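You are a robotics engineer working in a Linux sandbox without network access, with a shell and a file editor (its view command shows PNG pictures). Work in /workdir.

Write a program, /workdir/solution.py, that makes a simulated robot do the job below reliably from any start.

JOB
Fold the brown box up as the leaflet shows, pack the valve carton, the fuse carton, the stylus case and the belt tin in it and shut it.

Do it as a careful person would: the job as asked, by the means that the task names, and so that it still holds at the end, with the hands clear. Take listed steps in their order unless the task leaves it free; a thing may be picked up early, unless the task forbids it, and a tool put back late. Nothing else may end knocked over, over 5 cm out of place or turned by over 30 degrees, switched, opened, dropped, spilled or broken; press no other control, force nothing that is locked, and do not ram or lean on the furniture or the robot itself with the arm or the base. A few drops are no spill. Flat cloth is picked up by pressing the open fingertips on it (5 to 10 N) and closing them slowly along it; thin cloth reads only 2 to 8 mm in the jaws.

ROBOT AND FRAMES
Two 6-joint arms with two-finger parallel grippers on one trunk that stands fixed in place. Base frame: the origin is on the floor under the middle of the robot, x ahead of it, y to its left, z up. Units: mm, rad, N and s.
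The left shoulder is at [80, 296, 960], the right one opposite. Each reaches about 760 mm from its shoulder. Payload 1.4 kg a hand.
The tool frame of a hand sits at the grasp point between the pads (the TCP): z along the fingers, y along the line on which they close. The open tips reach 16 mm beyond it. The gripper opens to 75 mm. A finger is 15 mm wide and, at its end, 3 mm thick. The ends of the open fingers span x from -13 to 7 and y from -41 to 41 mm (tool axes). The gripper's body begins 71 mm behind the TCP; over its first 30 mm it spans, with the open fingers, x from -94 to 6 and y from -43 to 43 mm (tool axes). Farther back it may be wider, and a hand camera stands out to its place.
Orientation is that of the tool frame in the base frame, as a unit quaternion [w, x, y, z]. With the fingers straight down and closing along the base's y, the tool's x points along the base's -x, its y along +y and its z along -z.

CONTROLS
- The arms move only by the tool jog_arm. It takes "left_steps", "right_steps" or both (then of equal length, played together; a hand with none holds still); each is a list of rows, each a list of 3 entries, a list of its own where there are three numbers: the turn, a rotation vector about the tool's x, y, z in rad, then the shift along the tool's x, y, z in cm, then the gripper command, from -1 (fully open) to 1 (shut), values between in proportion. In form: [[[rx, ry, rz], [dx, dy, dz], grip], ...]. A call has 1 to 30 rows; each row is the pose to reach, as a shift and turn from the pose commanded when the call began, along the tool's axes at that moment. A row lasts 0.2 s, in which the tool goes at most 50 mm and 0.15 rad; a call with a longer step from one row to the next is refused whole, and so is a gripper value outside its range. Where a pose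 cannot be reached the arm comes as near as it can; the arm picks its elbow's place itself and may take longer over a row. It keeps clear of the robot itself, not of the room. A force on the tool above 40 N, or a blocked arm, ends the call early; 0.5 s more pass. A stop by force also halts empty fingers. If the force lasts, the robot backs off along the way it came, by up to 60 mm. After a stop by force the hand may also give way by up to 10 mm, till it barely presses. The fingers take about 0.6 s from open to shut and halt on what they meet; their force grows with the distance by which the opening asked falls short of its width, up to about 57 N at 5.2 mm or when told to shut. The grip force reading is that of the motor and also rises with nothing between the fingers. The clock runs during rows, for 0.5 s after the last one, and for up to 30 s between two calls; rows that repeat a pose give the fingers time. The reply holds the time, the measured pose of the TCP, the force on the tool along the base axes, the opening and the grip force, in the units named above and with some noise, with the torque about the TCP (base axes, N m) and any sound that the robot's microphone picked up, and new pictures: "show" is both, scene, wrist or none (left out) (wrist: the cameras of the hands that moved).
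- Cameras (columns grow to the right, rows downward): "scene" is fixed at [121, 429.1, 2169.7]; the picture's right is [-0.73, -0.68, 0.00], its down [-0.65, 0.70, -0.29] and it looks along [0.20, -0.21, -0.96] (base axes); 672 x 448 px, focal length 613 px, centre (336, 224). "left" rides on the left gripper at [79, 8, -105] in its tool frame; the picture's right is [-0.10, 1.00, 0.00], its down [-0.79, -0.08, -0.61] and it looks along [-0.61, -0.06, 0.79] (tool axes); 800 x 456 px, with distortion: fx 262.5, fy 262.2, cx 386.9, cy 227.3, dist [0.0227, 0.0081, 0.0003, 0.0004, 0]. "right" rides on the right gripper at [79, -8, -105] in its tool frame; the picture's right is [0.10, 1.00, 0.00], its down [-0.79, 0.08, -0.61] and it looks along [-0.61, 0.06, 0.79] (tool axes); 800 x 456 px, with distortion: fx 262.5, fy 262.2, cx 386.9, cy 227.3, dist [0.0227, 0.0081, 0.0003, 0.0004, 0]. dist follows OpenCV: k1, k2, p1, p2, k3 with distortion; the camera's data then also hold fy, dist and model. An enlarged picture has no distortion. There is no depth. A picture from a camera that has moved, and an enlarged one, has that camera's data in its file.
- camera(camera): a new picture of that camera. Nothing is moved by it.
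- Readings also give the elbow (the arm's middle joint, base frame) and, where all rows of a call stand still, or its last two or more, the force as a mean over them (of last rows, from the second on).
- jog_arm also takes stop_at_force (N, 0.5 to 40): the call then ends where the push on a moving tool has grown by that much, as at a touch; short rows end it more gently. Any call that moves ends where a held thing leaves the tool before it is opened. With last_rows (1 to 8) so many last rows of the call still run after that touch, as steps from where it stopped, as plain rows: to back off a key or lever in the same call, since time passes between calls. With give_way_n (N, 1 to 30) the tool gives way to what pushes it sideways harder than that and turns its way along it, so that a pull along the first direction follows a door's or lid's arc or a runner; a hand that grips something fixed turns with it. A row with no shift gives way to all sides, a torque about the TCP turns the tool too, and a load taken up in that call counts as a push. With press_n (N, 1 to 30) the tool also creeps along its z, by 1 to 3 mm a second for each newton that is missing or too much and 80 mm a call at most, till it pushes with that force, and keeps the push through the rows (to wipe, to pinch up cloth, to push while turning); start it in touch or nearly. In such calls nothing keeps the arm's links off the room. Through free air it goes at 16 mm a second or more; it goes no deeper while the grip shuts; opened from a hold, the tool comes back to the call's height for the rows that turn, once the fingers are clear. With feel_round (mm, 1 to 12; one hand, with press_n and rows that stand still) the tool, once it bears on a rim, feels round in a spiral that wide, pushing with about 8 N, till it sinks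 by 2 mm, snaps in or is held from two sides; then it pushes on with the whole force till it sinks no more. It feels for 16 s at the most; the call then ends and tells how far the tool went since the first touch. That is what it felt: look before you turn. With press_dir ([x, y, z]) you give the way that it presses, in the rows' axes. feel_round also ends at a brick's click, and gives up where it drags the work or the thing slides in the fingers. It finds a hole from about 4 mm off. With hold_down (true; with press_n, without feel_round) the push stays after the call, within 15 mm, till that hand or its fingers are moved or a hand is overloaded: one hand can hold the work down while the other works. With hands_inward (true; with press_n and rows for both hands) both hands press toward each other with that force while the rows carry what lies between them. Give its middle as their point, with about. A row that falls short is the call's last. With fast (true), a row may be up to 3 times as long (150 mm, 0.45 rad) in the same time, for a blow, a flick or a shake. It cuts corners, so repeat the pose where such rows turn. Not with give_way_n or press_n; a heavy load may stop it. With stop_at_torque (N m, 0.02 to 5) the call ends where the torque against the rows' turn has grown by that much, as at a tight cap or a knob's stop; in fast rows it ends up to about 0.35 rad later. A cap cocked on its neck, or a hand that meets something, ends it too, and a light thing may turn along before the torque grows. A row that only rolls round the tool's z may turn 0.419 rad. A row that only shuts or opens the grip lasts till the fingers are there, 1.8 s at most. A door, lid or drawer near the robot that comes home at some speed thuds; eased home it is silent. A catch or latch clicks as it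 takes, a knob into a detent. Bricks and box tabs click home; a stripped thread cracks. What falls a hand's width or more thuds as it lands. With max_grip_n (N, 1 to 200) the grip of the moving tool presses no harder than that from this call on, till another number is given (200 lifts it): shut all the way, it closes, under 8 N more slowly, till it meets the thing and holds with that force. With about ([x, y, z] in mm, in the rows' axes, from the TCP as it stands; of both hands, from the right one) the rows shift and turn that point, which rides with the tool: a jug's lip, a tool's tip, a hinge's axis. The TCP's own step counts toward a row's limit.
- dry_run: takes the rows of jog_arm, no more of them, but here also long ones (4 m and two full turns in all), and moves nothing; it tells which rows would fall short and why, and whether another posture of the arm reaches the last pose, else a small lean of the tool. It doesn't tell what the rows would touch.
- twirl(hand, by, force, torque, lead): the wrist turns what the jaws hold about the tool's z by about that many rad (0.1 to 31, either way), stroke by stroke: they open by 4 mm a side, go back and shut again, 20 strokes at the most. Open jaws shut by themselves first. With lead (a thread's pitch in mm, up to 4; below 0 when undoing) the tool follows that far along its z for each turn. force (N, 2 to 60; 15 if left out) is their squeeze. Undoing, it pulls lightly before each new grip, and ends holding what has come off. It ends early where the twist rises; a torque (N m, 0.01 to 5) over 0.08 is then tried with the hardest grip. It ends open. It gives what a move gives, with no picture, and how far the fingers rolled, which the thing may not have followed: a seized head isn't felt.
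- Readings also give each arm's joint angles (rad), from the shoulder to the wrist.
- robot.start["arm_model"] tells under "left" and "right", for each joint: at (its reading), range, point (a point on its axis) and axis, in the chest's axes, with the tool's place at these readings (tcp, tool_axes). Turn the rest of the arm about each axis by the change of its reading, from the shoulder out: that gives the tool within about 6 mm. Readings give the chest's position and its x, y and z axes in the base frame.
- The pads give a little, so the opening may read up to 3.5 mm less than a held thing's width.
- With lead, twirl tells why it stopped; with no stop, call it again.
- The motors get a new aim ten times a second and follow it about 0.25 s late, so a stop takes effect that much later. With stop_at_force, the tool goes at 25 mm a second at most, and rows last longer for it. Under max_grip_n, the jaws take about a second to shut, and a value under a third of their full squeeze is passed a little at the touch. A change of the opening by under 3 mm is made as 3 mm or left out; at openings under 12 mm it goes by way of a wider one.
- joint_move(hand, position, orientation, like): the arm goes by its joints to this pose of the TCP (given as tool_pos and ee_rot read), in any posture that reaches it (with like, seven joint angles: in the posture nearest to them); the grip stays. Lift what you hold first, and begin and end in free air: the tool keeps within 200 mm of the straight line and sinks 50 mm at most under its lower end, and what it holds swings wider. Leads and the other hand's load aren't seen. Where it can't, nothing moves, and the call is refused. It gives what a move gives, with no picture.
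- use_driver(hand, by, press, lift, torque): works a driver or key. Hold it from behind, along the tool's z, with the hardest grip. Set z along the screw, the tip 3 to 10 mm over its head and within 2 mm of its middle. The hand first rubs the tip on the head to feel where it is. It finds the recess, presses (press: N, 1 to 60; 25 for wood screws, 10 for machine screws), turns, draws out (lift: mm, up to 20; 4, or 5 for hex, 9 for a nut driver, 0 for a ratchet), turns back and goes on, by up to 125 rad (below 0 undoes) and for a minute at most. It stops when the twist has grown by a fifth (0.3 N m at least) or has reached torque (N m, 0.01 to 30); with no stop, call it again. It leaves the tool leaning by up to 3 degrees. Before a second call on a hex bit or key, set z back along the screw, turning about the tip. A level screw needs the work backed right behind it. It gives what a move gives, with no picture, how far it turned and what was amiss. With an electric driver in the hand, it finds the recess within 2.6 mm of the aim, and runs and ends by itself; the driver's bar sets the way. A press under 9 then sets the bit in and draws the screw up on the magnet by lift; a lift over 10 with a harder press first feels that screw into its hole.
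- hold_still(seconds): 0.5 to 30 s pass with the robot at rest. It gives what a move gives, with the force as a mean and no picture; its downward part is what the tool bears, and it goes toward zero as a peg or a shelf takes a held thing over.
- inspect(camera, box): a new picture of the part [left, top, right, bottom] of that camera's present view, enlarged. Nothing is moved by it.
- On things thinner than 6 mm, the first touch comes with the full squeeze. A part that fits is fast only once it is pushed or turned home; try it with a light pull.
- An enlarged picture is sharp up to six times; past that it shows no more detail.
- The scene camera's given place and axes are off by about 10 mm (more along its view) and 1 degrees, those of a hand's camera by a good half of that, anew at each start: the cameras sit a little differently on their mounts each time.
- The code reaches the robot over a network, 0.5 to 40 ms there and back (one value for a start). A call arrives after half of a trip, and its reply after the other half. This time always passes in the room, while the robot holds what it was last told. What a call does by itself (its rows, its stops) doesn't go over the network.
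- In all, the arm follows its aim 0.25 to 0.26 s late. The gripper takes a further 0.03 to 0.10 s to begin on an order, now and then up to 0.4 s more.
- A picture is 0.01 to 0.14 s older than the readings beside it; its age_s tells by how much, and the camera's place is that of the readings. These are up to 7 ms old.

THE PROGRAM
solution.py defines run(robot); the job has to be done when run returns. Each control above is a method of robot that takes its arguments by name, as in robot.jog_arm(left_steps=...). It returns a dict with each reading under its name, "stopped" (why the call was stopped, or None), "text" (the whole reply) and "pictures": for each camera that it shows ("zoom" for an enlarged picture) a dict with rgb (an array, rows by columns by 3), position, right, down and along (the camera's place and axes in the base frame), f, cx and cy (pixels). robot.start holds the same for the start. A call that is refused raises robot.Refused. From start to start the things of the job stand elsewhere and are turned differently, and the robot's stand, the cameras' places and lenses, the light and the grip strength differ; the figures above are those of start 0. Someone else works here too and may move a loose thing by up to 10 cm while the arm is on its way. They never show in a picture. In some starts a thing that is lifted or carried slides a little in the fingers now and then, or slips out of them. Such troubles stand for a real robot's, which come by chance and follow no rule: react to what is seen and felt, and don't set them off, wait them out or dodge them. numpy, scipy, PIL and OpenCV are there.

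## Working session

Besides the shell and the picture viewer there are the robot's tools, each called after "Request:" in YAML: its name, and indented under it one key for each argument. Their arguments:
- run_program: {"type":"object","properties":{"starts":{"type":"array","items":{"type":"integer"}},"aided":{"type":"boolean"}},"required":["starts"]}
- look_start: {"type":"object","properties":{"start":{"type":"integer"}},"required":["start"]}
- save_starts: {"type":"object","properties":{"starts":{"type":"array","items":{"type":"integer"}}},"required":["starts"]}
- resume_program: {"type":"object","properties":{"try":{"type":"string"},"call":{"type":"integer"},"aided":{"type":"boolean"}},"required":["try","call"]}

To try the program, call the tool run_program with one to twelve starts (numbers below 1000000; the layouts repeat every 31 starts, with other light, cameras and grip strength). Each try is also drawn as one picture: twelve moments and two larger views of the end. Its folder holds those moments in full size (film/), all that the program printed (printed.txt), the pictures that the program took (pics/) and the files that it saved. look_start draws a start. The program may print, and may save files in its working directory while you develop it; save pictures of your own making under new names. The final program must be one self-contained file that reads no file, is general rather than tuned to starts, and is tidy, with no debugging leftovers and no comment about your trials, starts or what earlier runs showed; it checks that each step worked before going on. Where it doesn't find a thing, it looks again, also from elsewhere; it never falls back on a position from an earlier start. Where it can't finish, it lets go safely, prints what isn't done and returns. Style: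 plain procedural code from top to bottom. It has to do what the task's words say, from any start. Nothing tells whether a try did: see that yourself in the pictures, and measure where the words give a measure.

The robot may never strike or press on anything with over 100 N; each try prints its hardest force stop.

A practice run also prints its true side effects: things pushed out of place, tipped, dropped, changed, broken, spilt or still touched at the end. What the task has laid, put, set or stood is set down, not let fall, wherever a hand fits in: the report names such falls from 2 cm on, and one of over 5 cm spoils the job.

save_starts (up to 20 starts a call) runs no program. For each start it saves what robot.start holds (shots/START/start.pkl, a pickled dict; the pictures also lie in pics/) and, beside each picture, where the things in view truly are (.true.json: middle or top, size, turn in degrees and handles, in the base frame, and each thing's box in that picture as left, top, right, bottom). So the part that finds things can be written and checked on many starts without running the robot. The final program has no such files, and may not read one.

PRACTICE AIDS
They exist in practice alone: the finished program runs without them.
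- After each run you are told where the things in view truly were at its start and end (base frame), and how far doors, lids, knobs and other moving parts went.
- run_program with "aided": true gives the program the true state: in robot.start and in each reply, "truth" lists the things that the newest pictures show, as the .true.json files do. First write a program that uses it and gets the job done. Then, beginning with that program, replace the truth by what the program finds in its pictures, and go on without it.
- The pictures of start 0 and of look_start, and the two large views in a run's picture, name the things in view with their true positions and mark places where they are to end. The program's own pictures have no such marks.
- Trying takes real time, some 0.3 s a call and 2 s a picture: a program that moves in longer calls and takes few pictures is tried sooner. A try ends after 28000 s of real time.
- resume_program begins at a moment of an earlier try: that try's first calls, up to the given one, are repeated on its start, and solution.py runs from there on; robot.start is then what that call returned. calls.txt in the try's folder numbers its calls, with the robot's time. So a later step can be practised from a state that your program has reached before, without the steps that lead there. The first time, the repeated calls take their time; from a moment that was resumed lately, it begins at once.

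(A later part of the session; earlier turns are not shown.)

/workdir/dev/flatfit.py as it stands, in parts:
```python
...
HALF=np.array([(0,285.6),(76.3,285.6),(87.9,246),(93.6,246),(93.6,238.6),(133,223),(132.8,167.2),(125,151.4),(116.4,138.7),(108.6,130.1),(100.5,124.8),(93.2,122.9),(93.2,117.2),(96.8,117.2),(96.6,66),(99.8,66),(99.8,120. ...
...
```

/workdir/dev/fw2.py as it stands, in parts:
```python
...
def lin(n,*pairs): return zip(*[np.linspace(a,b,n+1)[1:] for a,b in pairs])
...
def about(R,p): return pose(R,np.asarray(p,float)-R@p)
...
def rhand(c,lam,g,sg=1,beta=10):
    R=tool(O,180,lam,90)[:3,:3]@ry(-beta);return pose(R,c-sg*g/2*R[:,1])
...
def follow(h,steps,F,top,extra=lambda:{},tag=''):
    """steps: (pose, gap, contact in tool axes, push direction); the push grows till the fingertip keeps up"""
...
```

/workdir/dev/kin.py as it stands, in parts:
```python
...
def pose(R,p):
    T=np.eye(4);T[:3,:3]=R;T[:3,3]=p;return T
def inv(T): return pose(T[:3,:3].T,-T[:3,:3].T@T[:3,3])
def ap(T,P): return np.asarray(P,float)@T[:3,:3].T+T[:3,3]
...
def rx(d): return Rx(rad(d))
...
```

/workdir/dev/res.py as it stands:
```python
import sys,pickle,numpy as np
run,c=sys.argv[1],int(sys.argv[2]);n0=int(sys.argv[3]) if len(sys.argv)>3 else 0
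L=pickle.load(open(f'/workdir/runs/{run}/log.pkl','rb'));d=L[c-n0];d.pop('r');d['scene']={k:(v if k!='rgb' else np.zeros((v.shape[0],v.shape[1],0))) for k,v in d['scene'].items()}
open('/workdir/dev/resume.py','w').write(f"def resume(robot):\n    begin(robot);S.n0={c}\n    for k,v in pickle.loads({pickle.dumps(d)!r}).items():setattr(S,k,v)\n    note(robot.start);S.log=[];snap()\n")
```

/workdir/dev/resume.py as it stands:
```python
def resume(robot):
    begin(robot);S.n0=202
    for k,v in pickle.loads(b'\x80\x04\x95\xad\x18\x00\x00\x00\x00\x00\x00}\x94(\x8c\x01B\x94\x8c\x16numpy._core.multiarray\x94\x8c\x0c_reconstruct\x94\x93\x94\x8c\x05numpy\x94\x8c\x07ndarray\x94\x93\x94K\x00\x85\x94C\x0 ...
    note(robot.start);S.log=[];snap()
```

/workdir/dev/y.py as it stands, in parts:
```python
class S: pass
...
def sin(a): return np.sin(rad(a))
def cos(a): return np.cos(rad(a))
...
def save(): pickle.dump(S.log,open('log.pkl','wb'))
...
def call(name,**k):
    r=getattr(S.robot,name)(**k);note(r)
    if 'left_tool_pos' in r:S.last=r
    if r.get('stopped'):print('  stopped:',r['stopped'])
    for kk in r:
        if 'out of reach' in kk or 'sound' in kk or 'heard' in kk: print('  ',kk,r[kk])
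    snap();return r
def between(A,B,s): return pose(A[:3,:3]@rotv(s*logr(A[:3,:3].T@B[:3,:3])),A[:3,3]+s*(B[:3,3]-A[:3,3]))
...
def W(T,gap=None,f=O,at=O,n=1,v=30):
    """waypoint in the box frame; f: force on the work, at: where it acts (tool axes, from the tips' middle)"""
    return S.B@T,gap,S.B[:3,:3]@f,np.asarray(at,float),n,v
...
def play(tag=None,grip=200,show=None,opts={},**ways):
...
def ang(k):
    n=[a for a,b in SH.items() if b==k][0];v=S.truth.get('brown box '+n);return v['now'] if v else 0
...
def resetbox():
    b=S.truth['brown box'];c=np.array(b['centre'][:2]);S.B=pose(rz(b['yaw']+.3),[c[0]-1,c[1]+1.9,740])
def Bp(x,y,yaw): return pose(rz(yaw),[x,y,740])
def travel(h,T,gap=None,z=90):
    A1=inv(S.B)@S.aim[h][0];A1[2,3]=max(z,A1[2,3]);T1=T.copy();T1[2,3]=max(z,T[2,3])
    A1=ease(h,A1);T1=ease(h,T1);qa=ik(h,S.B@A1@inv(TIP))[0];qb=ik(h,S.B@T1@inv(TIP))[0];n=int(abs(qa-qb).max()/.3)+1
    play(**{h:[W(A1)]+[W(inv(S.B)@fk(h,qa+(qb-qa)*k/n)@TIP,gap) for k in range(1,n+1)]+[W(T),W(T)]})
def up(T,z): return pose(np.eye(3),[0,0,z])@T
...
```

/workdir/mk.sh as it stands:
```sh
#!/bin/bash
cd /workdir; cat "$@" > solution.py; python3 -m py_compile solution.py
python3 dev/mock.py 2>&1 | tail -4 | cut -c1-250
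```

View /workdir/runs/036_start2/film.png

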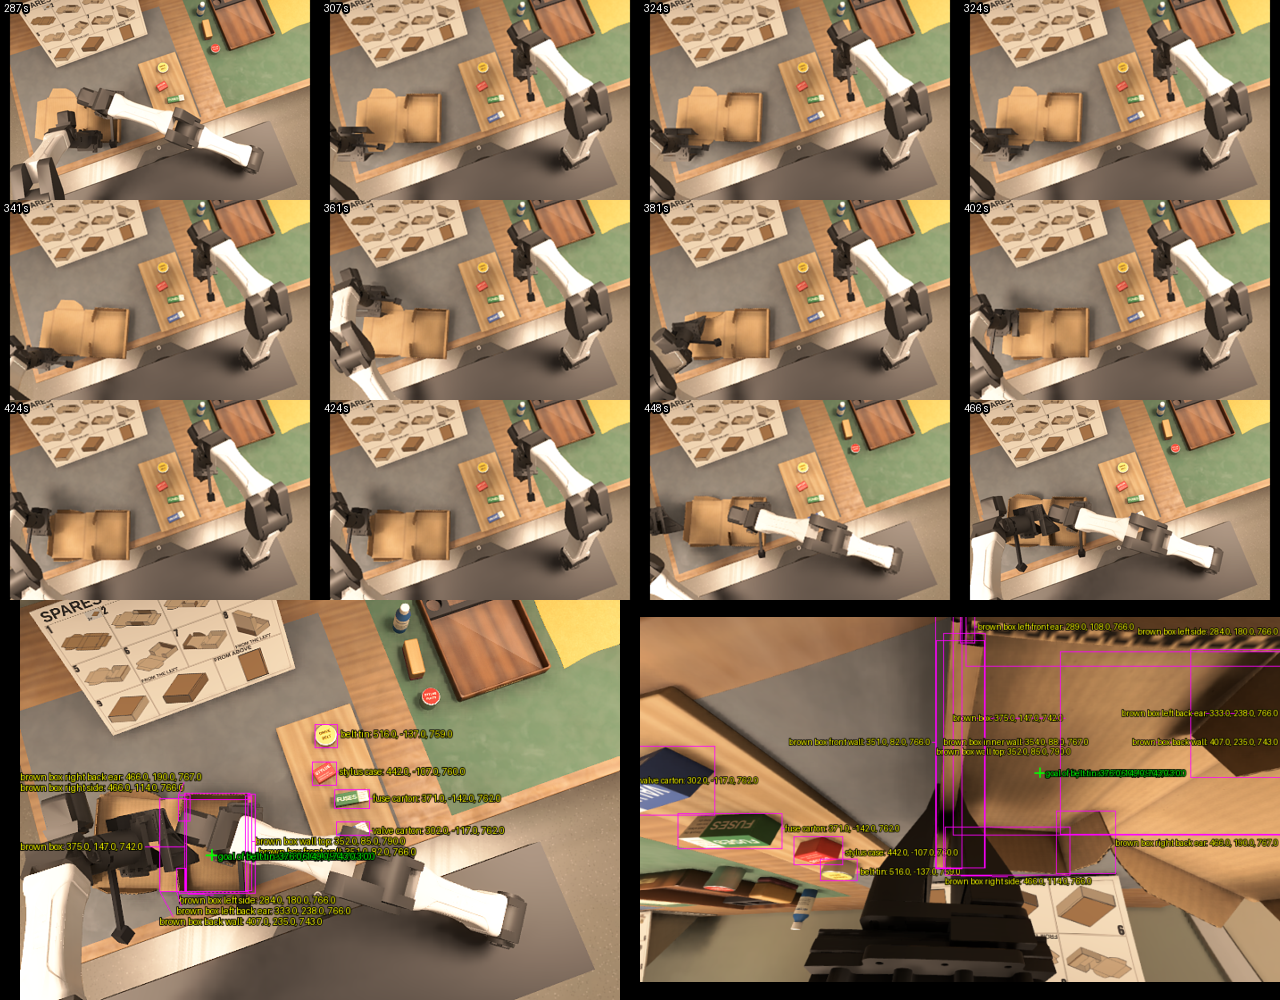

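View /workdir/pics/leaf.png

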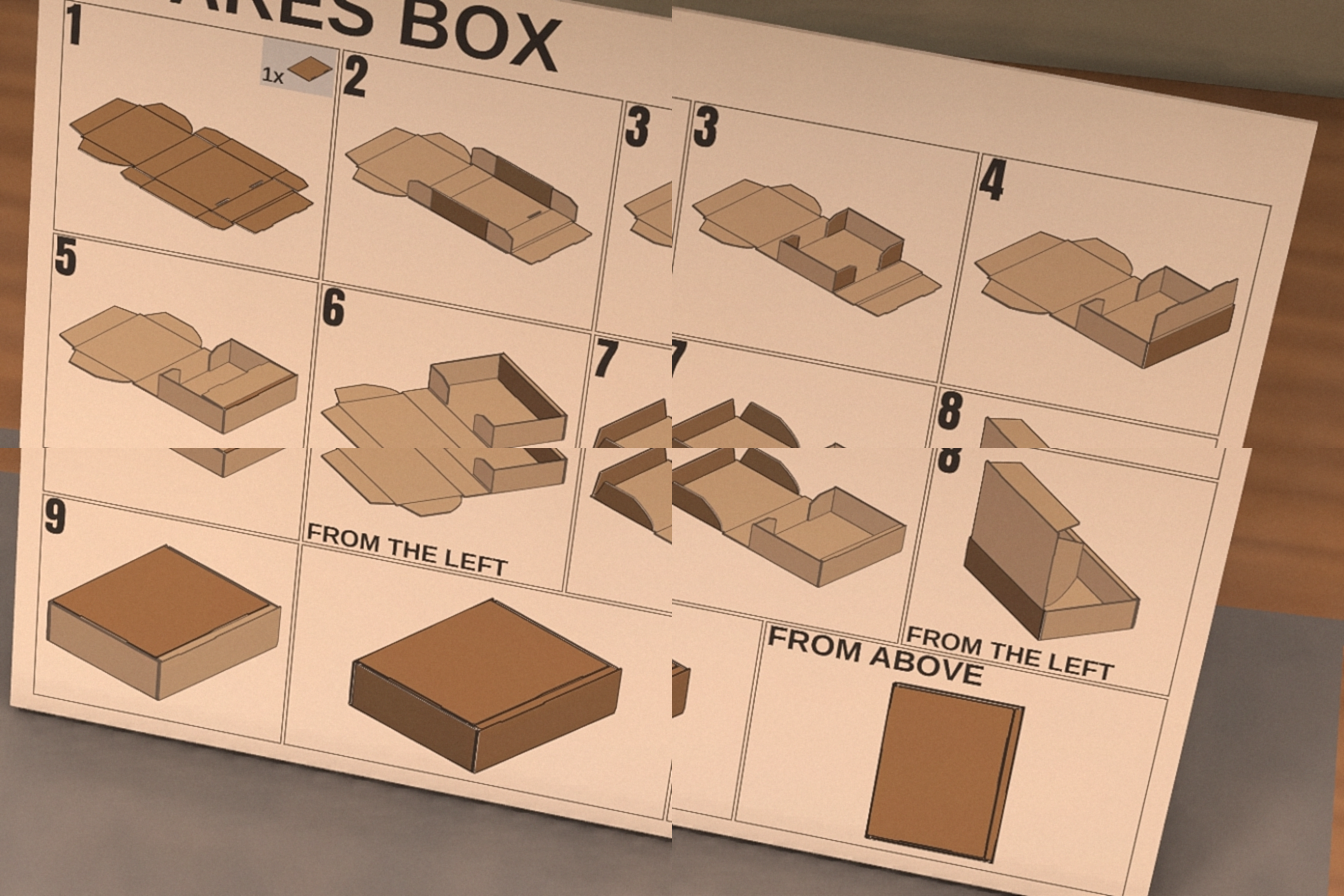

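```bash
cd /workdir
cat > dev/lid.py <<'E'
def el(D): return np.array([0,cos(D),sin(D)])
def nl(D): return np.array([0,-sin(D),cos(D)])
def lidpt(x,bw,lid,s): return np.array([x,69,1.4])+48*el(bw)+s*el(bw+lid)-1.4*nl(bw+lid)
def lhand(c,lam,g,beta=15): return rhand(c,lam,g,1,beta)
def ltip(c,lam,g,F=O,**k): return W(lhand(c,lam,g),g,F,[0,g/2,0],**k)
def backwall(top=84):
    T=rhand(np.array([0,-65.5,26]),0,0,beta=5);travel('left',up(T,42),40,z=70);play('grip',left=[W(T,v=12),W(T),W(T,0),W(T,n=3)])
    def way(a,N):
        U=about(rx(-a),[0,69,1.4])@T;return W(U,0,-N*Z,ap(inv(U),[0,112,0]))
    for a0 in range(0,top,12): play('tip',left=[way(a,min(12,a)) for a in (a0+4,a0+8,a0+12,a0+12)])
    play('down',left=[way(a,max(0,(a-40)/4)) for a in np.arange(top,-1,-6)])
    play('let',left=[W(T,n=2),W(T,30,n=3),W(up(T,45),v=15)]);resetbox()
def lidup(x=-40):
    T=rhand(np.array([10,-64,51]),-40,0,beta=5);travel('right',up(T,25),0);play('hold',right=[W(up(T,10),0,n=2),W(T,n=4),W(T,f=-12*Z,n=4)])
    b0=ang('BW');l0=ang('LID')
    play(left=[W(up(inv(S.B)@S.aim['left'][0],130))]);travel('left',lhand(lidpt(x,b0,l0,170)-10*nl(b0),50,75),75,z=200)
    play(left=[ltip(lidpt(x,b0,l0,108)-10*nl(b0),50,75,v=10)])
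    step=lambda c,l,g,n:(lhand(c,l,g),g,[0,g/2,0],n)
    follow('left',[step(lidpt(x,a,b,108),l,75,nl(a+b)) for a,b,l in list(lin(5,(b0,90),(l0,22),(50,45)))+list(lin(2,(90,90),(22,40),(45,45)))],1,5,tag='LID')
    play(left=[ltip(lidpt(x,90,40,105),45,0,2*nl(130),n=5)]);call('camera',camera='right')
    follow('left',[step(lidpt(x,a,b,105),l,0,nl(a+b)) for a,b,l in lin(5,(90,80),(40,88),(45,35))],2,8,tag='in');call('camera',camera='right')
    play('away',right=[W(T,n=2),W(T@pose(np.eye(3),[0,0,-35]),v=8)],show='wrist')
    follow('left',[step(lidpt(x,a,b,105),35,0,nl(a+b)) for a,b in lin(3,(80,90),(88,92))],3,12,tag='shut')
    play('press',left=[ltip(lidpt(x,90,90,105),35,0,np.array([0,-4,-18]),n=8)],show='both')
    play('off',left=[ltip(lidpt(x,90,90,105),35,0,n=5),ltip(lidpt(x,90,90,105)+[0,0,110],35,0,v=12)],show='both')
E
cat > dev/e17.py <<'E'
def run(robot):
    resume(robot);resetbox()
    try: backwall();lidup()
    finally: save()
E
./mk.sh dev/kin.py dev/y.py dev/ops2.py dev/fw2.py dev/lid.py dev/resume.py dev/e17.py | tail -5 | cut -c1-200
```

```text
  File "/workdir/solution.py", line 76, in command
    if e<-.03:raise RuntimeError(f'ik short {h} {e:.2f} {T[:3,3]} {deg(q)}')
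              ^^^^^^^^^^^^^^^^^^^^^^^^^^^^^^^^^^^^^^^^^^^^^^^^^^^^^^^^^^^^^^
RuntimeError: ik short left -0.06 [398.5 189.2 875.3] [ -5.8  56.6  71.4  91.5  28.9 -45.3]
```

```bash
cd /workdir && sed -i 's/np.array(\[0,-65.5,26\]),0,0,beta=5/np.array([0,-65.5,26]),0,0,beta=20/' dev/lid.py && ./mk.sh dev/kin.py dev/y.py dev/ops2.py dev/fw2.py dev/lid.py dev/resume.py dev/e17.py | tail -5 | cut -c1-200
```

```text
  File "/workdir/solution.py", line 76, in command
    if e<-.03:raise RuntimeError(f'ik short {h} {e:.2f} {T[:3,3]} {deg(q)}')
              ^^^^^^^^^^^^^^^^^^^^^^^^^^^^^^^^^^^^^^^^^^^^^^^^^^^^^^^^^^^^^^
RuntimeError: ik short left -0.14 [407.7 216.1 878.1] [-13.9  59.7  77.3  96.   15.7 -57.4]
```

```bash
cd /workdir && python3 - <<'E'
s=open('dev/lid.py').read()
s=s.replace("    def way(a,N):","    A=S.B;B=Bp(385,150,3);play('carry',left=[W(inv(A)@between(A,B,k/6)@T) for k in range(1,7)]);S.B=B\n    def way(a,N):")
s=s.replace("    play('let',left","    A=S.B;B=Bp(385,150,-10);play('carry',left=[W(inv(A)@between(A,B,k/6)@T) for k in range(1,7)]);S.B=B\n    play('let',left")
open('dev/lid.py','w').write(s)
E
./mk.sh dev/kin.py dev/y.py dev/ops2.py dev/fw2.py dev/lid.py dev/resume.py dev/e17.py | tail -5 | cut -c1-200; cat dev/mock.py
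```

```text
mock ok 37 calls 214 rows
"""kinematic stand-in for the robot: catches Python and reach errors only"""
import sys,pickle,json,runpy,io,contextlib,os,numpy as np
sys.path.insert(0,'/workdir/dev');from kin import *
class Robot:
    class Refused(Exception):pass
    def __init__(s,n):
        s.start=pickle.load(open(f'/workdir/shots/{n}/start.pkl','rb'));s.start['truth']=json.load(open(f'/workdir/shots/{n}/pics/000_scene.true.json'))['things'];s.r=dict(s.start);s.n=0;s.rows=0
        s.T={h:fk(h,np.array(s.r[h+'_joint angles'])[J]) for h in HANDS}
    def jog_arm(s,**k):
        s.n+=1;s.r=dict(s.r,stopped=None)
        for h in HANDS:
            if h+'_steps' in k:
                assert len(k[h+'_steps'])<=30;r,d,g=k[h+'_steps'][-1];s.T[h]=T=s.T[h]@pose(rotv(r),np.array(d)*10);q=ik(h,T)[0];n=len(k[h+'_steps'])
                s.r[h+'_joint angles']=list(np.insert(q,2,0));s.r[h+'_tool_pos']=T[:3,3];s.r[h+'_ee_rot']=np.roll(Rot.from_matrix(T[:3,:3]).as_quat(),1);s.r[h+'_finger_gap']=(1-g)*37.5
        s.rows+=n;return s.r
    def inspect(s,**k):return s.r
    camera=hold_still=dry_run=inspect
g=runpy.run_path('/workdir/solution.py');R=Robot(int(sys.argv[1]) if len(sys.argv)>1 else 2);os.chdir('/tmp')
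g['run'].__globals__['resetbox']=lambda:None
if 'resume' in g:
    g['resume'](R);R.T={h:g['S'].cmd[h] for h in HANDS};R.start['truth']=list(g['S'].truth.values());R.r['truth']=R.start['truth']
with contextlib.redirect_stdout(io.StringIO()): g['run'](R)
print('mock ok',R.n,'calls',R.rows,'rows')
```

Request:
resume_program:
  try: "035_start2"
  call: 202
  aided: true

```text
start 2: the program crashed; ended at 467 s after 14 calls; force stops 0; side effects: none; picture: runs/037_start2/film.png
truly, at the start (base frame, mm): brown box middle [432.0, 160.0, 741.0], turned 8.0 degrees; valve carton middle [302.0, -117.0, 762.0], turned -84.0 degrees; brown box inside top [432.0, 162.0, 743.0], turned 8.0 degrees; fuse carton middle [371.0, -142.0, 762.0], turned -99.0 degrees; stylus case middle [442.0, -107.0, 760.0], turned -78.0 degrees; belt tin middle [516.0, -137.0, 759.0], turned -90.0 degrees; brown box left side middle [313.0, 143.0, 741.0], turned to 0.0 degrees (shut 90.0, open 0.0); brown box left front ear middle [327.0, 49.0, 741.0], turned to -0.0 degrees (shut 90.0, open 0.0); brown box left back ear middle [300.0, 235.0, 741.0], turned to 0.0 degrees (shut 90.0, open 0.0); brown box front wall middle [446.0, 68.0, 741.0], turned to -0.0 degrees (shut 90.0, open 0.0); brown box wall top middle [449.0, 40.0, 741.0], turned to -0.0 degrees (shut 90.0, open 0.0); brown box back wall middle [419.0, 252.0, 741.0], turned to -0.0 degrees (shut 90.0, open 0.0); brown box inner wall middle [453.0, 14.0, 741.0], turned to -0.0 degrees (shut 90.0, open 0.0); brown box left lid wing middle [298.0, 327.0, 741.0], turned to 0.0 degrees (shut 90.0, open 0.0); putty tin middle [520.0, -375.0, 757.0], turned -100.0 degrees; brown box lid middle [407.0, 339.0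, 741.0], turned to -0.0 degrees (shut 90.0, open 0.0)
truly, at the end (base frame, mm): brown box middle [388.0, 152.0, 741.0], turned -10.0 degrees; valve carton middle [302.0, -117.0, 762.0], turned -84.0 degrees; brown box inside top [388.0, 153.0, 743.0], turned -10.0 degrees; stylus case middle [442.0, -107.0, 760.0], turned -78.0 degrees; belt tin middle [516.0, -137.0, 759.0], turned -90.0 degrees; brown box wall top middle [376.0, 87.0, 790.0], turned to 79.2 degrees (shut 90.0, open 0.0); brown box inner wall middle [377.0, 90.0, 767.0], turned to 99.8 degrees (shut 90.0, open 0.0); brown box front wall middle [375.0, 83.0, 766.0], turned to 89.5 degrees (shut 90.0, open 0.0); brown box right front ear middle [443.0, 74.0, 766.0], turned to 89.6 degrees (shut 90.0, open 0.0); brown box left side middle [293.0, 169.0, 766.0], turned to 88.8 degrees (shut 90.0, open 0.0); brown box right side middle [483.0, 134.0, 766.0], turned to 88.8 degrees (shut 90.0, open 0.0); brown box left back ear middle [331.0, 232.0, 766.0], turned to 83.1 degrees (shut 90.0, open 0.0); brown box right back ear middle [470.0, 207.0, 766.0], turned to 83.1 degrees (shut 90.0, open 0.0); brown box back wall middle [404.0, 240.0, 754.0], turned to 31.4 degrees (shut 90.0, open 0.0); order board middle [416.0, -127.0, 745.0], turned -90.0 degrees; brown box lid middle [418.0, 311.0, 803.0], turned to 3.7 degrees (shut 90.0, open 0.0)
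truly, parts that move: brown box left side turns from 90 (shut) to 0 (open) degrees: 0 at the start, 0 to 90.9 on the way, 88.8 at the end; brown box left front ear turns from 90 (shut) to 0 (open) degrees: -0 at the start, -0 to -0 on the way, -0 at the end; brown box left back ear turns from 90 (shut) to 0 (open) degrees: 0 at the start, 0 to 89 on the way, 83.1 at the end; brown box front wall turns from 90 (shut) to 0 (open) degrees: -0 at the start, -0 to 90.6 on the way, 89.5 at the end; brown box wall top turns from 90 (shut) to 0 (open) degrees: -0 at the start, -0 to 86.3 on the way, 79.2 at the end; brown box back wall turns from 90 (shut) to 0 (open) degrees: -0 at the start, -0.4 to 83.1 on the way, 31.4 at the end; brown box inner wall turns from 90 (shut) to 0 (open) degrees: -0 at the start, -0 to 101.3 on the way, 99.8 at the end; brown box left lid wing turns from 90 (shut) to 0 (open) degrees: 0 at the start, 0 to 75.5 on the way, 75.5 at the end
#204 grip L d[-3.7 -0.4 -2.8] F[0 0 0] g8.9/50  LS91 RS89 LB78 RF90 RB77 FW90 WT84 IW97 box376,154,742,y-20,t0
#205 carry L d[-1.  -2.2 -0.7] F[-6  3  0] g8.9/50  box390,150,744,y2,t0
#206 tip L d[-1.1 -6.4 -4.6] F[1 0 5] g8.9/50  WT85 BW11 box389,149,755,y3,t11
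#207 tip L d[-3.1 -6.9 -1.1] F[ 4 -3  7] g9.2/50  LS89 IW94 BW18 box387,153,772,y2,t22
#208 tip L d[-2.3 -7.3  3.8] F[ 3 -1  8] g9.6/50  LB80 RB79 BW21 box388,161,790,y3,t33
#209 tip L d[-1.5 -7.2  6.8] F[-5 -3 12] g10.4/50  RB80 BW26 box387,171,804,y3,t44
#210 tip L d[-3.5 -1.  -3.8] F[ 0  0 10] g8.9/50  LB87 RB87 WT81 IW99 BW58 LID4 box385,185,800,y2,t58
#211 tip L d[-3.9  0.1 -3.9] F[-4 -1 10] g8.9/50  BW70 box385,198,807,y2,t70
#212 tip L d[-3.4  0.1 -3.9] F[-3  1 10] g8.9/50  LB89 RB89 BW83 box386,212,810,y2,t83
#213 down L d[-1.3 -0.8 -0.2] F[-3  4 -1] g8.9/50  LB83 RB83 WT79 IW101 BW32 box390,152,744,y2,t0
#214 carry L d[-2.1 -0.1 -0.6] F[ 2 -1 -2] g8.9/50  box388,152,743,y-10,t0
#215 let L d[-1.2 -1.4  0.7] F[ 1  1 -2] g30.0/0  box388,152,741,y-10,t0
   right hand out of reach, approached as far as the arm can row 14 (row 14: the arm would meet the other arm; short by 10.0 mm and 0.0 rad)
Traceback (most recent call last):
  File "solution.py", line 282, in run
    try: backwall();lidup()
                    ~~~~~^^
  File "solution.py", line 264, in lidup
    T=rhand(np.array([10,-64,51]),-40,0,beta=5);travel('right',up(T,25),0);play('hold',right=[W(up(T,10),0,n=2),W(T,n=4),W(T,f=-12*Z,n=4)])
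                                                ~~~~~~^^^^^^^^^^^^^^^^^^^^
  File "solution.py", line 128, in travel
    play(**{h:[W(A1)]+[W(inv(S.B)@fk(h,qa+(qb-qa)*k/n)@TIP,gap) for k in range(1,n+1)]+[W(T),W(T)]})
    ~~~~^^^^^^^^^^^^^^^^^^^^^^^^^^^^^^^^^^^^^^^^^^^^^^^^^^^^^^^^^^^^^^^^^^^^^^^^^^^^^^^^^^^^^^^^^^^^
  File "solution.py", line 98, in play
    if any('out of reach' in kk for kk in r):raise RuntimeError('short')
                                             ^^^^^^^^^^^^^^^^^^^^^^^^^^^
RuntimeError: short
```

```bash
cd /workdir
python3 dev/res.py 037_start2 215 202 && python3 - <<'E'
s=open('dev/lid.py').read()
a="    T=rhand(np.array([10,-64,51]),-40,0,beta=5);travel('right',up(T,25),0);play('hold',right=[W(up(T,10),0,n=2),W(T,n=4),W(T,f=-12*Z,n=4)])\n"
s=s.replace(a,'')
s=s.replace("    play(left=[ltip(lidpt(x,b0,l0,108)-10",a.replace("W(T,f=-12*Z,n=4)","W(T,f=-22*Z,n=6),W(T,f=-12*Z,n=4)")+"    play(left=[ltip(lidpt(x,b0,l0,108)-10")
open('dev/lid.py','w').write(s)
E
sed -i 's/backwall();//' dev/e17.py; ./mk.sh dev/kin.py dev/y.py dev/ops2.py dev/fw2.py dev/lid.py dev/resume.py dev/e17.py | tail -5 | cut -c1-200
```

```text
mock ok 24 calls 133 rows
```

Request:
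resume_program:
  try: "037_start2"
  call: 215
  aided: true

```text
start 2: the program ran to its end; ended at 504 s after 27 calls; force stops 1, the hardest at 42 N; side effects: none; picture: runs/038_start2/film.png
truly, at the start (base frame, mm): brown box middle [432.0, 160.0, 741.0], turned 8.0 degrees; valve carton middle [302.0, -117.0, 762.0], turned -84.0 degrees; brown box inside top [432.0, 162.0, 743.0], turned 8.0 degrees; fuse carton middle [371.0, -142.0, 762.0], turned -99.0 degrees; stylus case middle [442.0, -107.0, 760.0], turned -78.0 degrees; belt tin middle [516.0, -137.0, 759.0], turned -90.0 degrees; brown box left side middle [313.0, 143.0, 741.0], turned to 0.0 degrees (shut 90.0, open 0.0); brown box left front ear middle [327.0, 49.0, 741.0], turned to -0.0 degrees (shut 90.0, open 0.0); brown box left back ear middle [300.0, 235.0, 741.0], turned to 0.0 degrees (shut 90.0, open 0.0); brown box front wall middle [446.0, 68.0, 741.0], turned to -0.0 degrees (shut 90.0, open 0.0); brown box wall top middle [449.0, 40.0, 741.0], turned to -0.0 degrees (shut 90.0, open 0.0); brown box back wall middle [419.0, 252.0, 741.0], turned to -0.0 degrees (shut 90.0, open 0.0); brown box inner wall middle [453.0, 14.0, 741.0], turned to -0.0 degrees (shut 90.0, open 0.0); brown box left lid wing middle [298.0, 327.0, 741.0], turned to 0.0 degrees (shut 90.0, open 0.0); putty tin middle [520.0, -375.0, 757.0], turned -100.0 degrees; brown box lid middle [407.0, 339.0, 741.0], turned to -0.0 degrees (shut 90.0, open 0.0)
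truly, at the end (base frame, mm): brown box middle [365.0, 310.0, 819.0], turned 7.0 degrees; valve carton middle [302.0, -117.0, 762.0], turned -84.0 degrees; fuse carton middle [371.0, -142.0, 762.0], turned -99.0 degrees; stylus case middle [442.0, -107.0, 760.0], turned -78.0 degrees; belt tin middle [516.0, -137.0, 759.0], turned -90.0 degrees; brown box lid flap middle [390.0, 107.0, 759.0], turned to 78.9 degrees (shut 90.0, open 0.0); brown box lid middle [384.0, 153.0, 812.0], turned to 19.7 degrees (shut 90.0, open 0.0); brown box back wall middle [375.0, 230.0, 852.0], turned to 46.4 degrees (shut 90.0, open 0.0); brown box left lid wing middle [287.0, 148.0, 796.0], turned to 72.5 degrees (shut 90.0, open 0.0); brown box left back ear middle [304.0, 232.0, 836.0], turned to 85.3 degrees (shut 90.0, open 0.0); brown box left side middle [270.0, 285.0, 799.0], turned to 88.6 degrees (shut 90.0, open 0.0); order board middle [416.0, -127.0, 745.0], turned -90.0 degrees; box leaflet middle [778.0, 85.0, 873.0], turned -88.0 degrees; putty tin middle [520.0, -375.0, 757.0], turned -100.0 degrees
truly, parts that move: brown box left side turns from 90 (shut) to 0 (open) degrees: 0 at the start, 0 to 90.9 on the way, 88.6 at the end; brown box left front ear turns from 90 (shut) to 0 (open) degrees: -0 at the start, -0 to -0 on the way, -0 at the end; brown box left back ear turns from 90 (shut) to 0 (open) degrees: 0 at the start, 0 to 97.5 on the way, 85.3 at the end; brown box front wall turns from 90 (shut) to 0 (open) degrees: -0 at the start, -0 to 90.6 on the way, 89.5 at the end; brown box wall top turns from 90 (shut) to 0 (open) degrees: -0 at the start, -0 to 86.3 on the way, 80 at the end; brown box back wall turns from 90 (shut) to 0 (open) degrees: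 -0 at the start, -0.4 to 90.6 on the way, 46.4 at the end; brown box inner wall turns from 90 (shut) to 0 (open) degrees: -0 at the start, -0 to 101.3 on the way, 99 at the end; brown box left lid wing turns from 90 (shut) to 0 (open) degrees: 0 at the start, 0 to 75.5 on the way, 72.5 at the end
#219 hold R d[-3.  -1.6 -4.9] F[-2 -3 12] g0.0/38  LS89 RS89 RF90 RB83 FW90 WT79 IW100 LID4 LW75 FL77 box388,152,741,y-10,t0
   LID F1.0 lag-2 e[-0.3 -1.7  1.2]  LID6 RW77
   LID F0.7 lag-1 e[ 0.3 -1.4  0.1]  LID7
   LID F0.5 lag1 e[ 0.5  0.7 -1. ]  LID10
   LID F0.6 lag2 e[ 0.4  1.7 -1.5]  BW84 LID11
   LID F0.9 lag2 e[ 0.7  2.  -0.4]  LID21
   LID F1.4 lag2 e[ 1.1  2.1 -0.5]  LID30
   LID F1.9 lag1 e[ 0.9  2.  -1.5]  LID40
   in F2.0 lag8 e[-1.6 -1.  12.1]  LID42 box388,152,743,y-10,t1
   in F5.8 lag7 e[-2.2 -3.1 12.6] 
   in F8.0 lag17 e[-1.9 -7.8 26.3]  RW76 box388,151,749,y-10,t6
   in F8.0 lag29 e[ -1.5 -17.7  41.7]  box388,149,757,y-10,t13
   in F8.0 lag41 e[ -2.4 -31.   54.1]  box387,147,765,y-10,t20
   in F8.0 lag56 e[ -2.7 -44.9  66.7]  box387,144,773,y-10,t27
#237 away R d[-3.5 -5.9 -7.3] F[ 2  1 -2] g0.0/38  LB97 LW73 FL80
   shut F3.0 lag71 e[  0.2 -49.   77.7]  FL90 box387,142,777,y-10,t31
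   shut F12.0 lag75 e[ -1.5 -57.3  77.8]  FL106 box387,139,782,y-10,t36
  stopped: stopped in row 2 (left hand): the arm was blocked; the commanded pose is now the measured one
   shut F12.0 lag107 e[ -4.1 -70.1 104.8]  LB89 BW87 LID30 FL100 box377,171,802,y-5,t63
  stopped: stopped in row 8 (left hand): the force on the tool passed its limit at 42 N (the readings are from after the stop); the commanded pose is now the measured one
#241 press L d[0. 0. 0.] F[-2  0  6] g0.0/38  BW91 LID34 RW74 FL83 box376,181,801,y-4,t61
#242 off L d[ -0.7   8.3 -14.6] F[ 0 -1 -2] g0.0/38  LB85 BW46 LID20 FL79 box365,310,819,y7,t147
```

```bash
cd /workdir && ls runs/038_start2/pics runs/038_start2/film | tail -50; cat dev/mont.py dev/crop.py
```

```text
runs/038_start2/film:
00_437s.png
01_437s.png
02_461s.png
03_461s.png
04_485s.png
05_485s.png
06_500s.png
07_500s.png
08_504s.png
09_504s.png
10_504s.png
11_504s.png

runs/038_start2/pics:
282_right.json
282_right.png
289_right.json
289_right.png
290_right.json
290_right.png
294_left.json
294_left.png
294_scene.json
294_scene.png
295_left.json
295_left.png
295_scene.json
295_scene.png
import sys,cv2,numpy as np
# mont.py out cols scale files...
out,cols,sc=sys.argv[1],int(sys.argv[2]),float(sys.argv[3]);fs=sys.argv[4:]
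ims=[cv2.resize(cv2.imread(f),None,fx=sc,fy=sc,interpolation=cv2.INTER_AREA) for f in fs]
h=max(i.shape[0] for i in ims);w=max(i.shape[1] for i in ims);rows=-(-len(ims)//cols);o=np.zeros((rows*h,cols*w,3),'u1')
for k,(i,f) in enumerate(zip(ims,fs)):
    i=i.copy();cv2.putText(i,f.split('/')[-1][:-4],(4,14),0,.5,(0,255,255),1);o[k//cols*h:k//cols*h+i.shape[0],k%cols*w:k%cols*w+i.shape[1]]=i
cv2.imwrite(out,o)
import sys,cv2,numpy as np
# crop.py x0 y0 x1 y1 scale cols files
x0,y0,x1,y1=map(int,sys.argv[1:5]);sc=float(sys.argv[5]);cols=int(sys.argv[6]);fs=sys.argv[7:]
ims=[cv2.resize(cv2.imread(f)[y0:y1,x0:x1],None,fx=sc,fy=sc,interpolation=cv2.INTER_CUBIC) for f in fs]
h,w=ims[0].shape[:2];o=np.zeros((-(-len(ims)//cols)*h,cols*w,3),'u1')
for k,(i,f) in enumerate(zip(ims,fs)):
    cv2.putText(i,f.split('/')[-1][:-4],(4,14),0,.5,(0,255,255),1);o[k//cols*h:k//cols*h+h,k%cols*w:k%cols*w+w]=i
cv2.imwrite('/workdir/pics/m.png',o)
```

View /workdir/runs/038_start2/film.png

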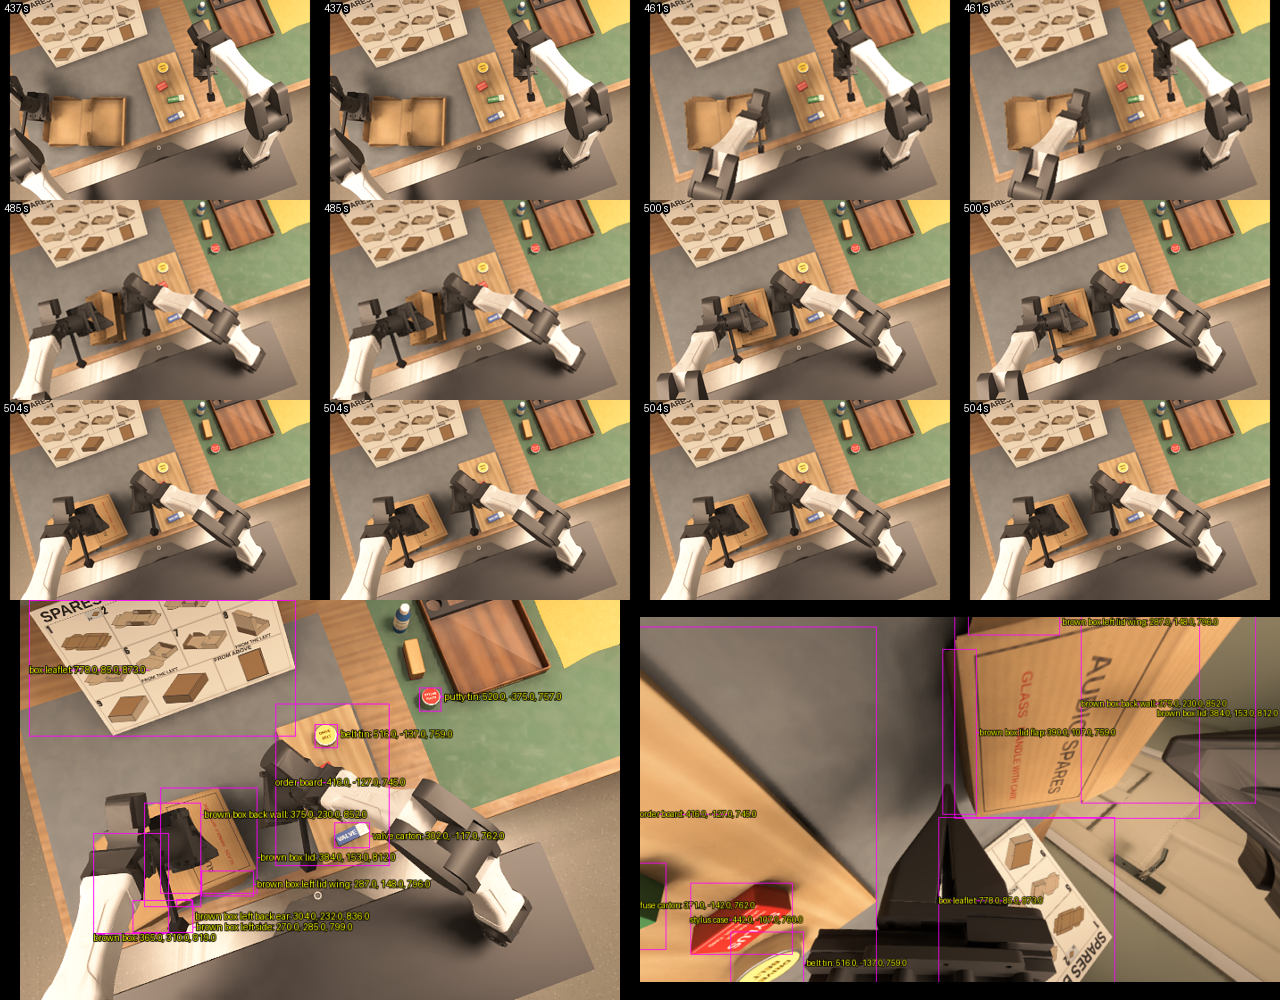

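```bash
cd /workdir && python3 dev/mont.py pics/m.png 1 1.4 runs/038_start2/pics/282_right.png runs/038_start2/pics/289_right.png; python3 - <<'E'
import sys;sys.path.insert(0,'dev')
from flatfit import *
print(HALF)
E
```

```text
[[   0.   285.6]
 [  76.3  285.6]
 [  87.9  246. ]
 [  93.6  246. ]
 [  93.6  238.6]
 [ 133.   223. ]
 [ 132.8  167.2]
 [ 125.   151.4]
 [ 116.4  138.7]
 [ 108.6  130.1]
 [ 100.5  124.8]
 [  93.2  122.9]
 [  93.2  117.2]
 [  96.8  117.2]
 [  96.6   66. ]
 [  99.8   66. ]
 [  99.8  120.6]
 [ 133.   120.6]
 [ 142.7  100.8]
 [ 142.6   65.8]
 [ 144.5   65.8]
 [ 144.5  -65.8]
 [ 142.3  -65.8]
 [ 142.2 -104.9]
 [ 132.3 -124.5]
 [  99.6 -124.5]
 [  99.6  -66. ]
 [  96.6  -66. ]
 [  97.6  -74.6]
 [  97.6 -117. ]
 [  93.4 -117. ]
 [  90.5 -168. ]
 [  70.3 -168. ]
 [  68.3 -171. ]
 [  37.5 -171. ]
 [  35.6 -168. ]
 [   0.  -168. ]]
```

View /workdir/pics/m.png

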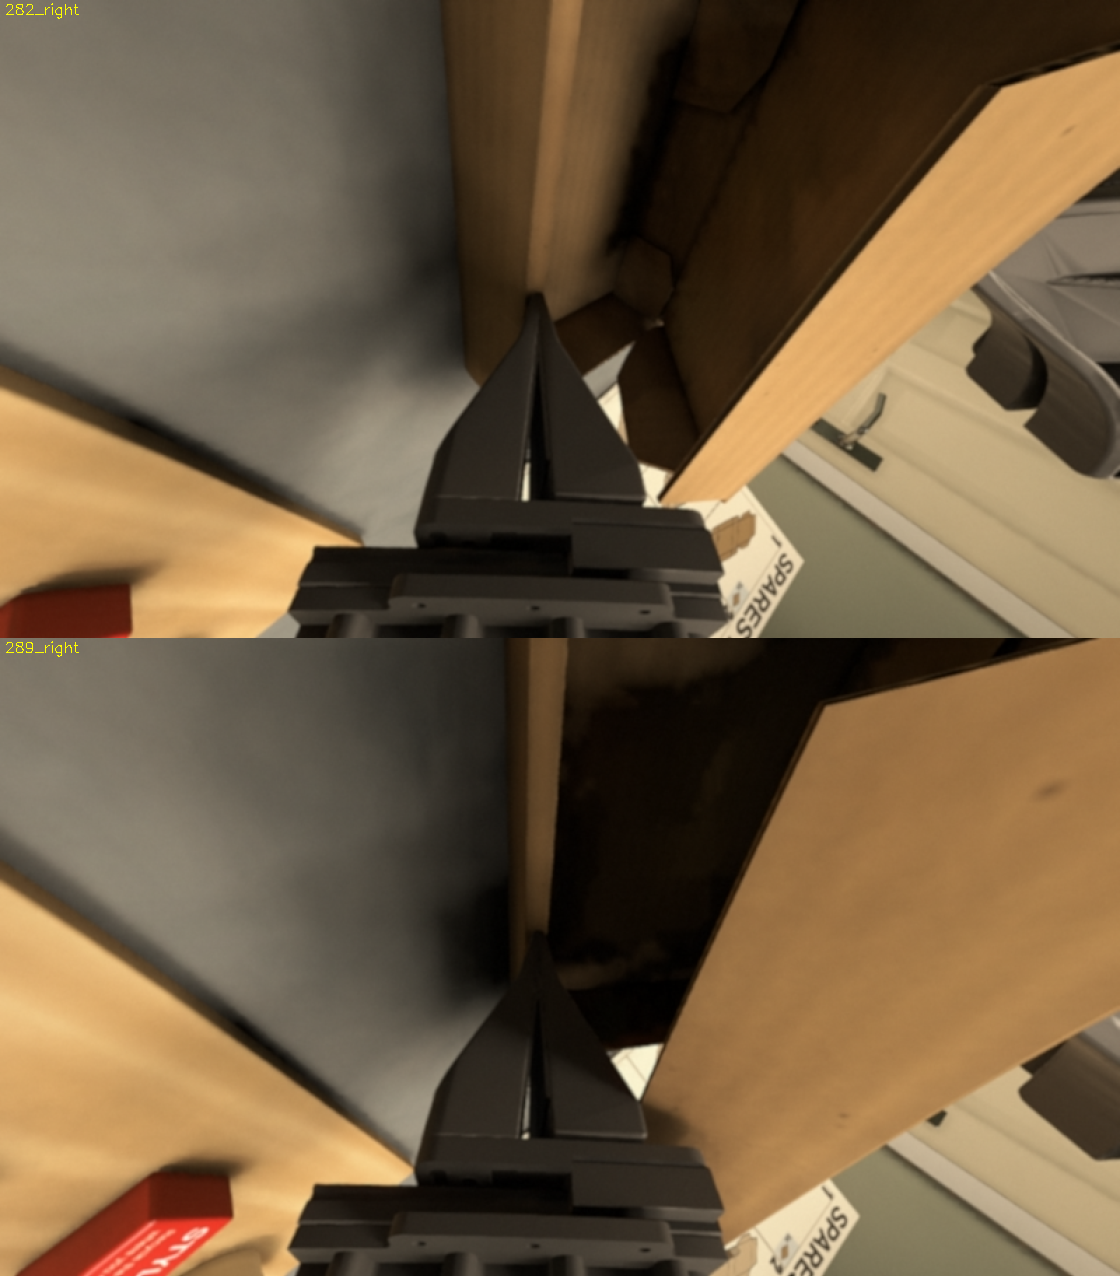

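```bash
cd /workdir
ls runs/027_start2; grep -h -E "ear|fold" runs/02[4-7]_start2/printed.txt runs/035_start2/printed.txt | cut -c1-150 | head -60
```

```text
calls.txt
film
film.png
log.pkl
pics
printed.txt
solution.py
#14 fold L d[1.7 1.  1.9] F[-1  1  2] g4.1/7  LS131 box370,155,741,y12,t0
#16 fold L d[0.4 0.4 1.5] F[-2  1  1] g2.2/50  LS136 box366,153,743,y12,t1
#18 fold L d[0.3 0.1 1.6] F[-2  1  1] g2.2/50  LF-2 LB-2
#35 fold L d[-8.5 -1.5  0.9] F[-1  0  3] g2.2/35  RS136 box331,161,741,y6,t0
#37 fold L d[-7.7 -1.9  1.2] F[ 0 -1  4] g2.2/36  RF-2 RB-2 box333,162,742,y6,t0
#39 fold L d[-7.7 -1.8  1.6] F[-1 -1  3] g2.2/36 
#48 ear R d[ -9.3 -10.5   4.7] F[3 4 0] g0.0/35  LS123 LF1
#50 ear R d[-8.  -1.8  4.8] F[-2 -3  2] g0.0/35 
#52 ear R d[-7.5 -1.7  4. ] F[-2 -3  2] g0.0/35 
#57 ear R d[-0.6 -7.1 -2.4] F[-2 -2  1] g0.0/35  RS66 RF136
#59 ear R d[-3.  -4.5 -2.3] F[-2 -3  0] g0.0/34 
#61 ear R d[-2.6 -4.4 -1.8] F[-2 -3  2] g0.0/34 
    ear('left',-1,1,180);ear('left',1,1,180)
  File "solution.py", line 190, in ear
#14 fold L d[1.8 0.1 1. ] F[-2  1  1] g3.0/8  LS134 box368,155,742,y12,t0
#16 fold L d[ 0.8 -0.7  1.8] F[-2  1  1] g3.0/8 
#18 fold L d[ 0.8 -0.3  0.8] F[-3  1  1] g3.0/7 
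#35 fold L d[ 1.7 -1.1  3.7] F[-1 -2  5] g3.3/8  RS136 box348,163,741,y4,t0
#37 fold L d[ 1.5 -2.   3.4] F[1 0 3] g3.3/8  RF-2 RB-2
#39 fold L d[ 2.9 -1.3  3.9] F[ 1 -1  2] g3.3/7 
#48 ear L d[ 0.9 -2.5 -0.4] F[ 3 -2 -1] g2.2/50  LF141 FW-3 box392,168,743,y-19,t1
#50 ear L d[ 1.2 -1.3 -0.7] F[ 2 -2 -2] g2.2/50 
#52 ear L d[ 0.9 -1.8 -0.7] F[ 1 -1 -1] g2.2/50 
#61 ear L d[-0.3 -2.3  3.2] F[1 0 1] g2.2/50  RF140
#63 ear L d[-0.1 -1.1  3. ] F[ 8 -3  1] g2.2/50 
#65 ear L d[-0.6 -1.3  2.2] F[ 2 -1  2] g2.2/50 
#70 ear L d[-2.7  2.2 -1.1] F[-4  0  0] g2.2/50  RB139
#72 ear L d[-2.1  1.4 -0.8] F[2 1 0] g2.2/50 
#74 ear L d[-2.6  1.6 -0.7] F[-2  0  0] g2.2/50 
#79 ear L d[-1.1 -1.  -0.7] F[ 1 -1 -1] g2.2/49  LB140 FW-3
#81 ear L d[-1.5 -0.8 -1.1] F[ 0 -1  0] g2.2/50 
#83 ear L d[-1.3 -1.  -0.9] F[ 2 -1 -2] g2.2/50 
   heard click, click
#154 fold L d[-0.4  0.5  1.2] F[-5 -2  2] g2.2/50  box336,155,746,y-24,t3
#156 fold L d[ 0.5 -0.3  0.8] F[-3 -1  0] g2.2/50 
#158 fold L d[-0.4 -0.5  0.8] F[-2  0  1] g2.2/50 
#174 fold L d[0.9 1.4 2.3] F[0 0 3] g2.6/12  RW138 box325,150,742,y-19,t0
#176 fold L d[0.6 1.  2.9] F[0 2 2] g2.6/13 
#178 fold L d[0.6 0.8 2.8] F[1 0 3] g2.6/12  box327,149,742,y-19,t0
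#194 fold L d[-1.  -0.2  1.4] F[0 0 3] g3.0/10  FL137 box318,155,742,y-19,t0
#196 fold L d[-2.  -0.9  1.5] F[-1  0  2] g3.0/10 
#198 fold L d[-0.8 -0.9  2. ] F[4 0 1] g3.0/10 
```

```bash
cd /workdir && for r in 015 016 017 018 019 020 021 022 023; do echo == $r; grep -h -E "LS ?1[2-9][0-9]|left side[^,]*1[3-9][0-9]" runs/${r}_start*/printed.txt | cut -c1-170 | head -8; done; cat dev/e6.py dev/e7.py | cut -c1-260
```

```text
== 015
#18 flat L d[-15.1   6.   -0.9] F[-2 -1 14] g14.1/3 LS134 box441,156,741,y7,t0
#24 flat L d[-26.7   5.7  -0.4] F[-4 -1 14] g10.0/4 LS135 LF-2 LB-2 box453,160,741,y8,t0
#31 flat L d[-17.5   4.4  -0.8] F[-2 -1 14] g10.4/3 LS134 LF-1 LB-1 box472,172,741,y12,t0
== 016
== 017
#12 fold L d[1.6 0.1 4.7] F[-1  0  2] g1.9/50 LS136 LF-2 LB-2 box356,163,742,y9,t0
#14 fold L d[-0.8  0.6  4.4] F[-2  1  1] g1.9/50 LS137 LF-3 LB-3 box353,163,742,y10,t0
#16 fold L d[-1.   0.8  4.8] F[-2  0  2] g1.9/50 LS137 LF-3 LB-3 box353,163,742,y9,t0
== 018
== 019
== 020
== 021
== 022
== 023
def run(robot):
    begin(robot);h='left';cam=90;out=180;L=48;H=np.array([-96.5,0,0]);u=azv(out)
    def P(d,zi,g,phi):
        a=rad(phi);return tool(H+u*(-d+g/2*np.cos(a))+[0,0,zi+g/2*np.sin(a)],cam,phi,out+180)
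    def G(th,r): return tool(H+[0,0,1.4]+r*(Z*np.sin(rad(th))+u*np.cos(rad(th))),cam,th-90,out+180)
    d=20;F={h:[0,0,-24]}
    go(left=P(d,60,75,-2.5),gap=75,hold=1,opts={'max_grip_n':200})
    go(left=P(d,8,75,-2.5),v=15,hold=2)
    go('land',left=P(d,3,75,-2.5),f=F,v=3,hold=2);d=15;z=1.5
    go('pinch',left=P(d,z,63,-2.5),f=F,gap=0,v=1,hold=3,opts={'max_grip_n':11});d=12.5
    path=[]
    for phi in np.linspace(-2.5,30,9)[1:]:
        a=rad(phi+2.5);th=a+np.arcsin(d*np.sin(a)/L);g=d*np.cos(a)+L*np.cos(th-a);path.append(P(d,z,g,phi))
    go('tilt',left=path,f=F,v=3)
    go('open',left=P(20,z+8,75,30),gap=75,v=10,hold=1);t0=ang('LS')
    lam=20;e=H+u*L*np.cos(rad(t0))+Z*L*np.sin(rad(t0))
    def O(p,g): return tool(p+g/2*(-u*np.cos(rad(lam))+Z*np.sin(rad(lam))),cam,-lam,out+180)
    a=e[2]/np.cos(rad(lam));tip=e-u*e[2]*np.tan(rad(lam));tip[2]=1
    go(left=O(tip+u*10+Z*20,55),gap=55,v=15,opts={'max_grip_n':200})
    go('down',left=O(tip+u*8,55),v=5,hold=1)
    g1=a/np.tan(rad(t0+lam))+3
    go('touch',left=O(tip,g1),gap=g1,v=4,hold=2)
    go('shut',left=G(90-lam,L-a-2),gap=0,v=7,hold=3)
    for th in (90,110,125,138):
        go(f'to{th}',left=[G(t,L-a-2) for t in np.linspace(th-20,th,3)],v=4,hold=1)
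        go('open',left=G(th,L-a-2),gap=75,hold=4);t=max(ang('LS'),65)
        go('clear',left=G(t,L-a-2),v=8,hold=2);resetbox()
        if th==90:a=30
        go(left=G(t,L-a-2),v=8,hold=1)
        go('regrip',left=G(t,L-a-2),gap=0,hold=4)
    go(left=G(90,L-a-2),gap=40,hold=2);go('up',left=G(90,100),hold=2)
    save()
def run(robot):
    begin(robot)
    try:
        fold(Flap('LS',[-96.5,0],180,48,90),Bp(350,170,10),Bp(335,170,10))
        fold(Flap('RS',[96.5,0],0,48,90),None,Bp(410,170,0))
        fold(Flap('LW',[-92.2,195],180,41,90),Bp(360,170,0),Bp(345,170,0))
        fold(Flap('RW',[92.2,195],0,41,90),None,Bp(390,170,0))
        fold(Flap('FL',[0,246],90,40,180),None,Bp(390,160,10))
    finally: save()
```

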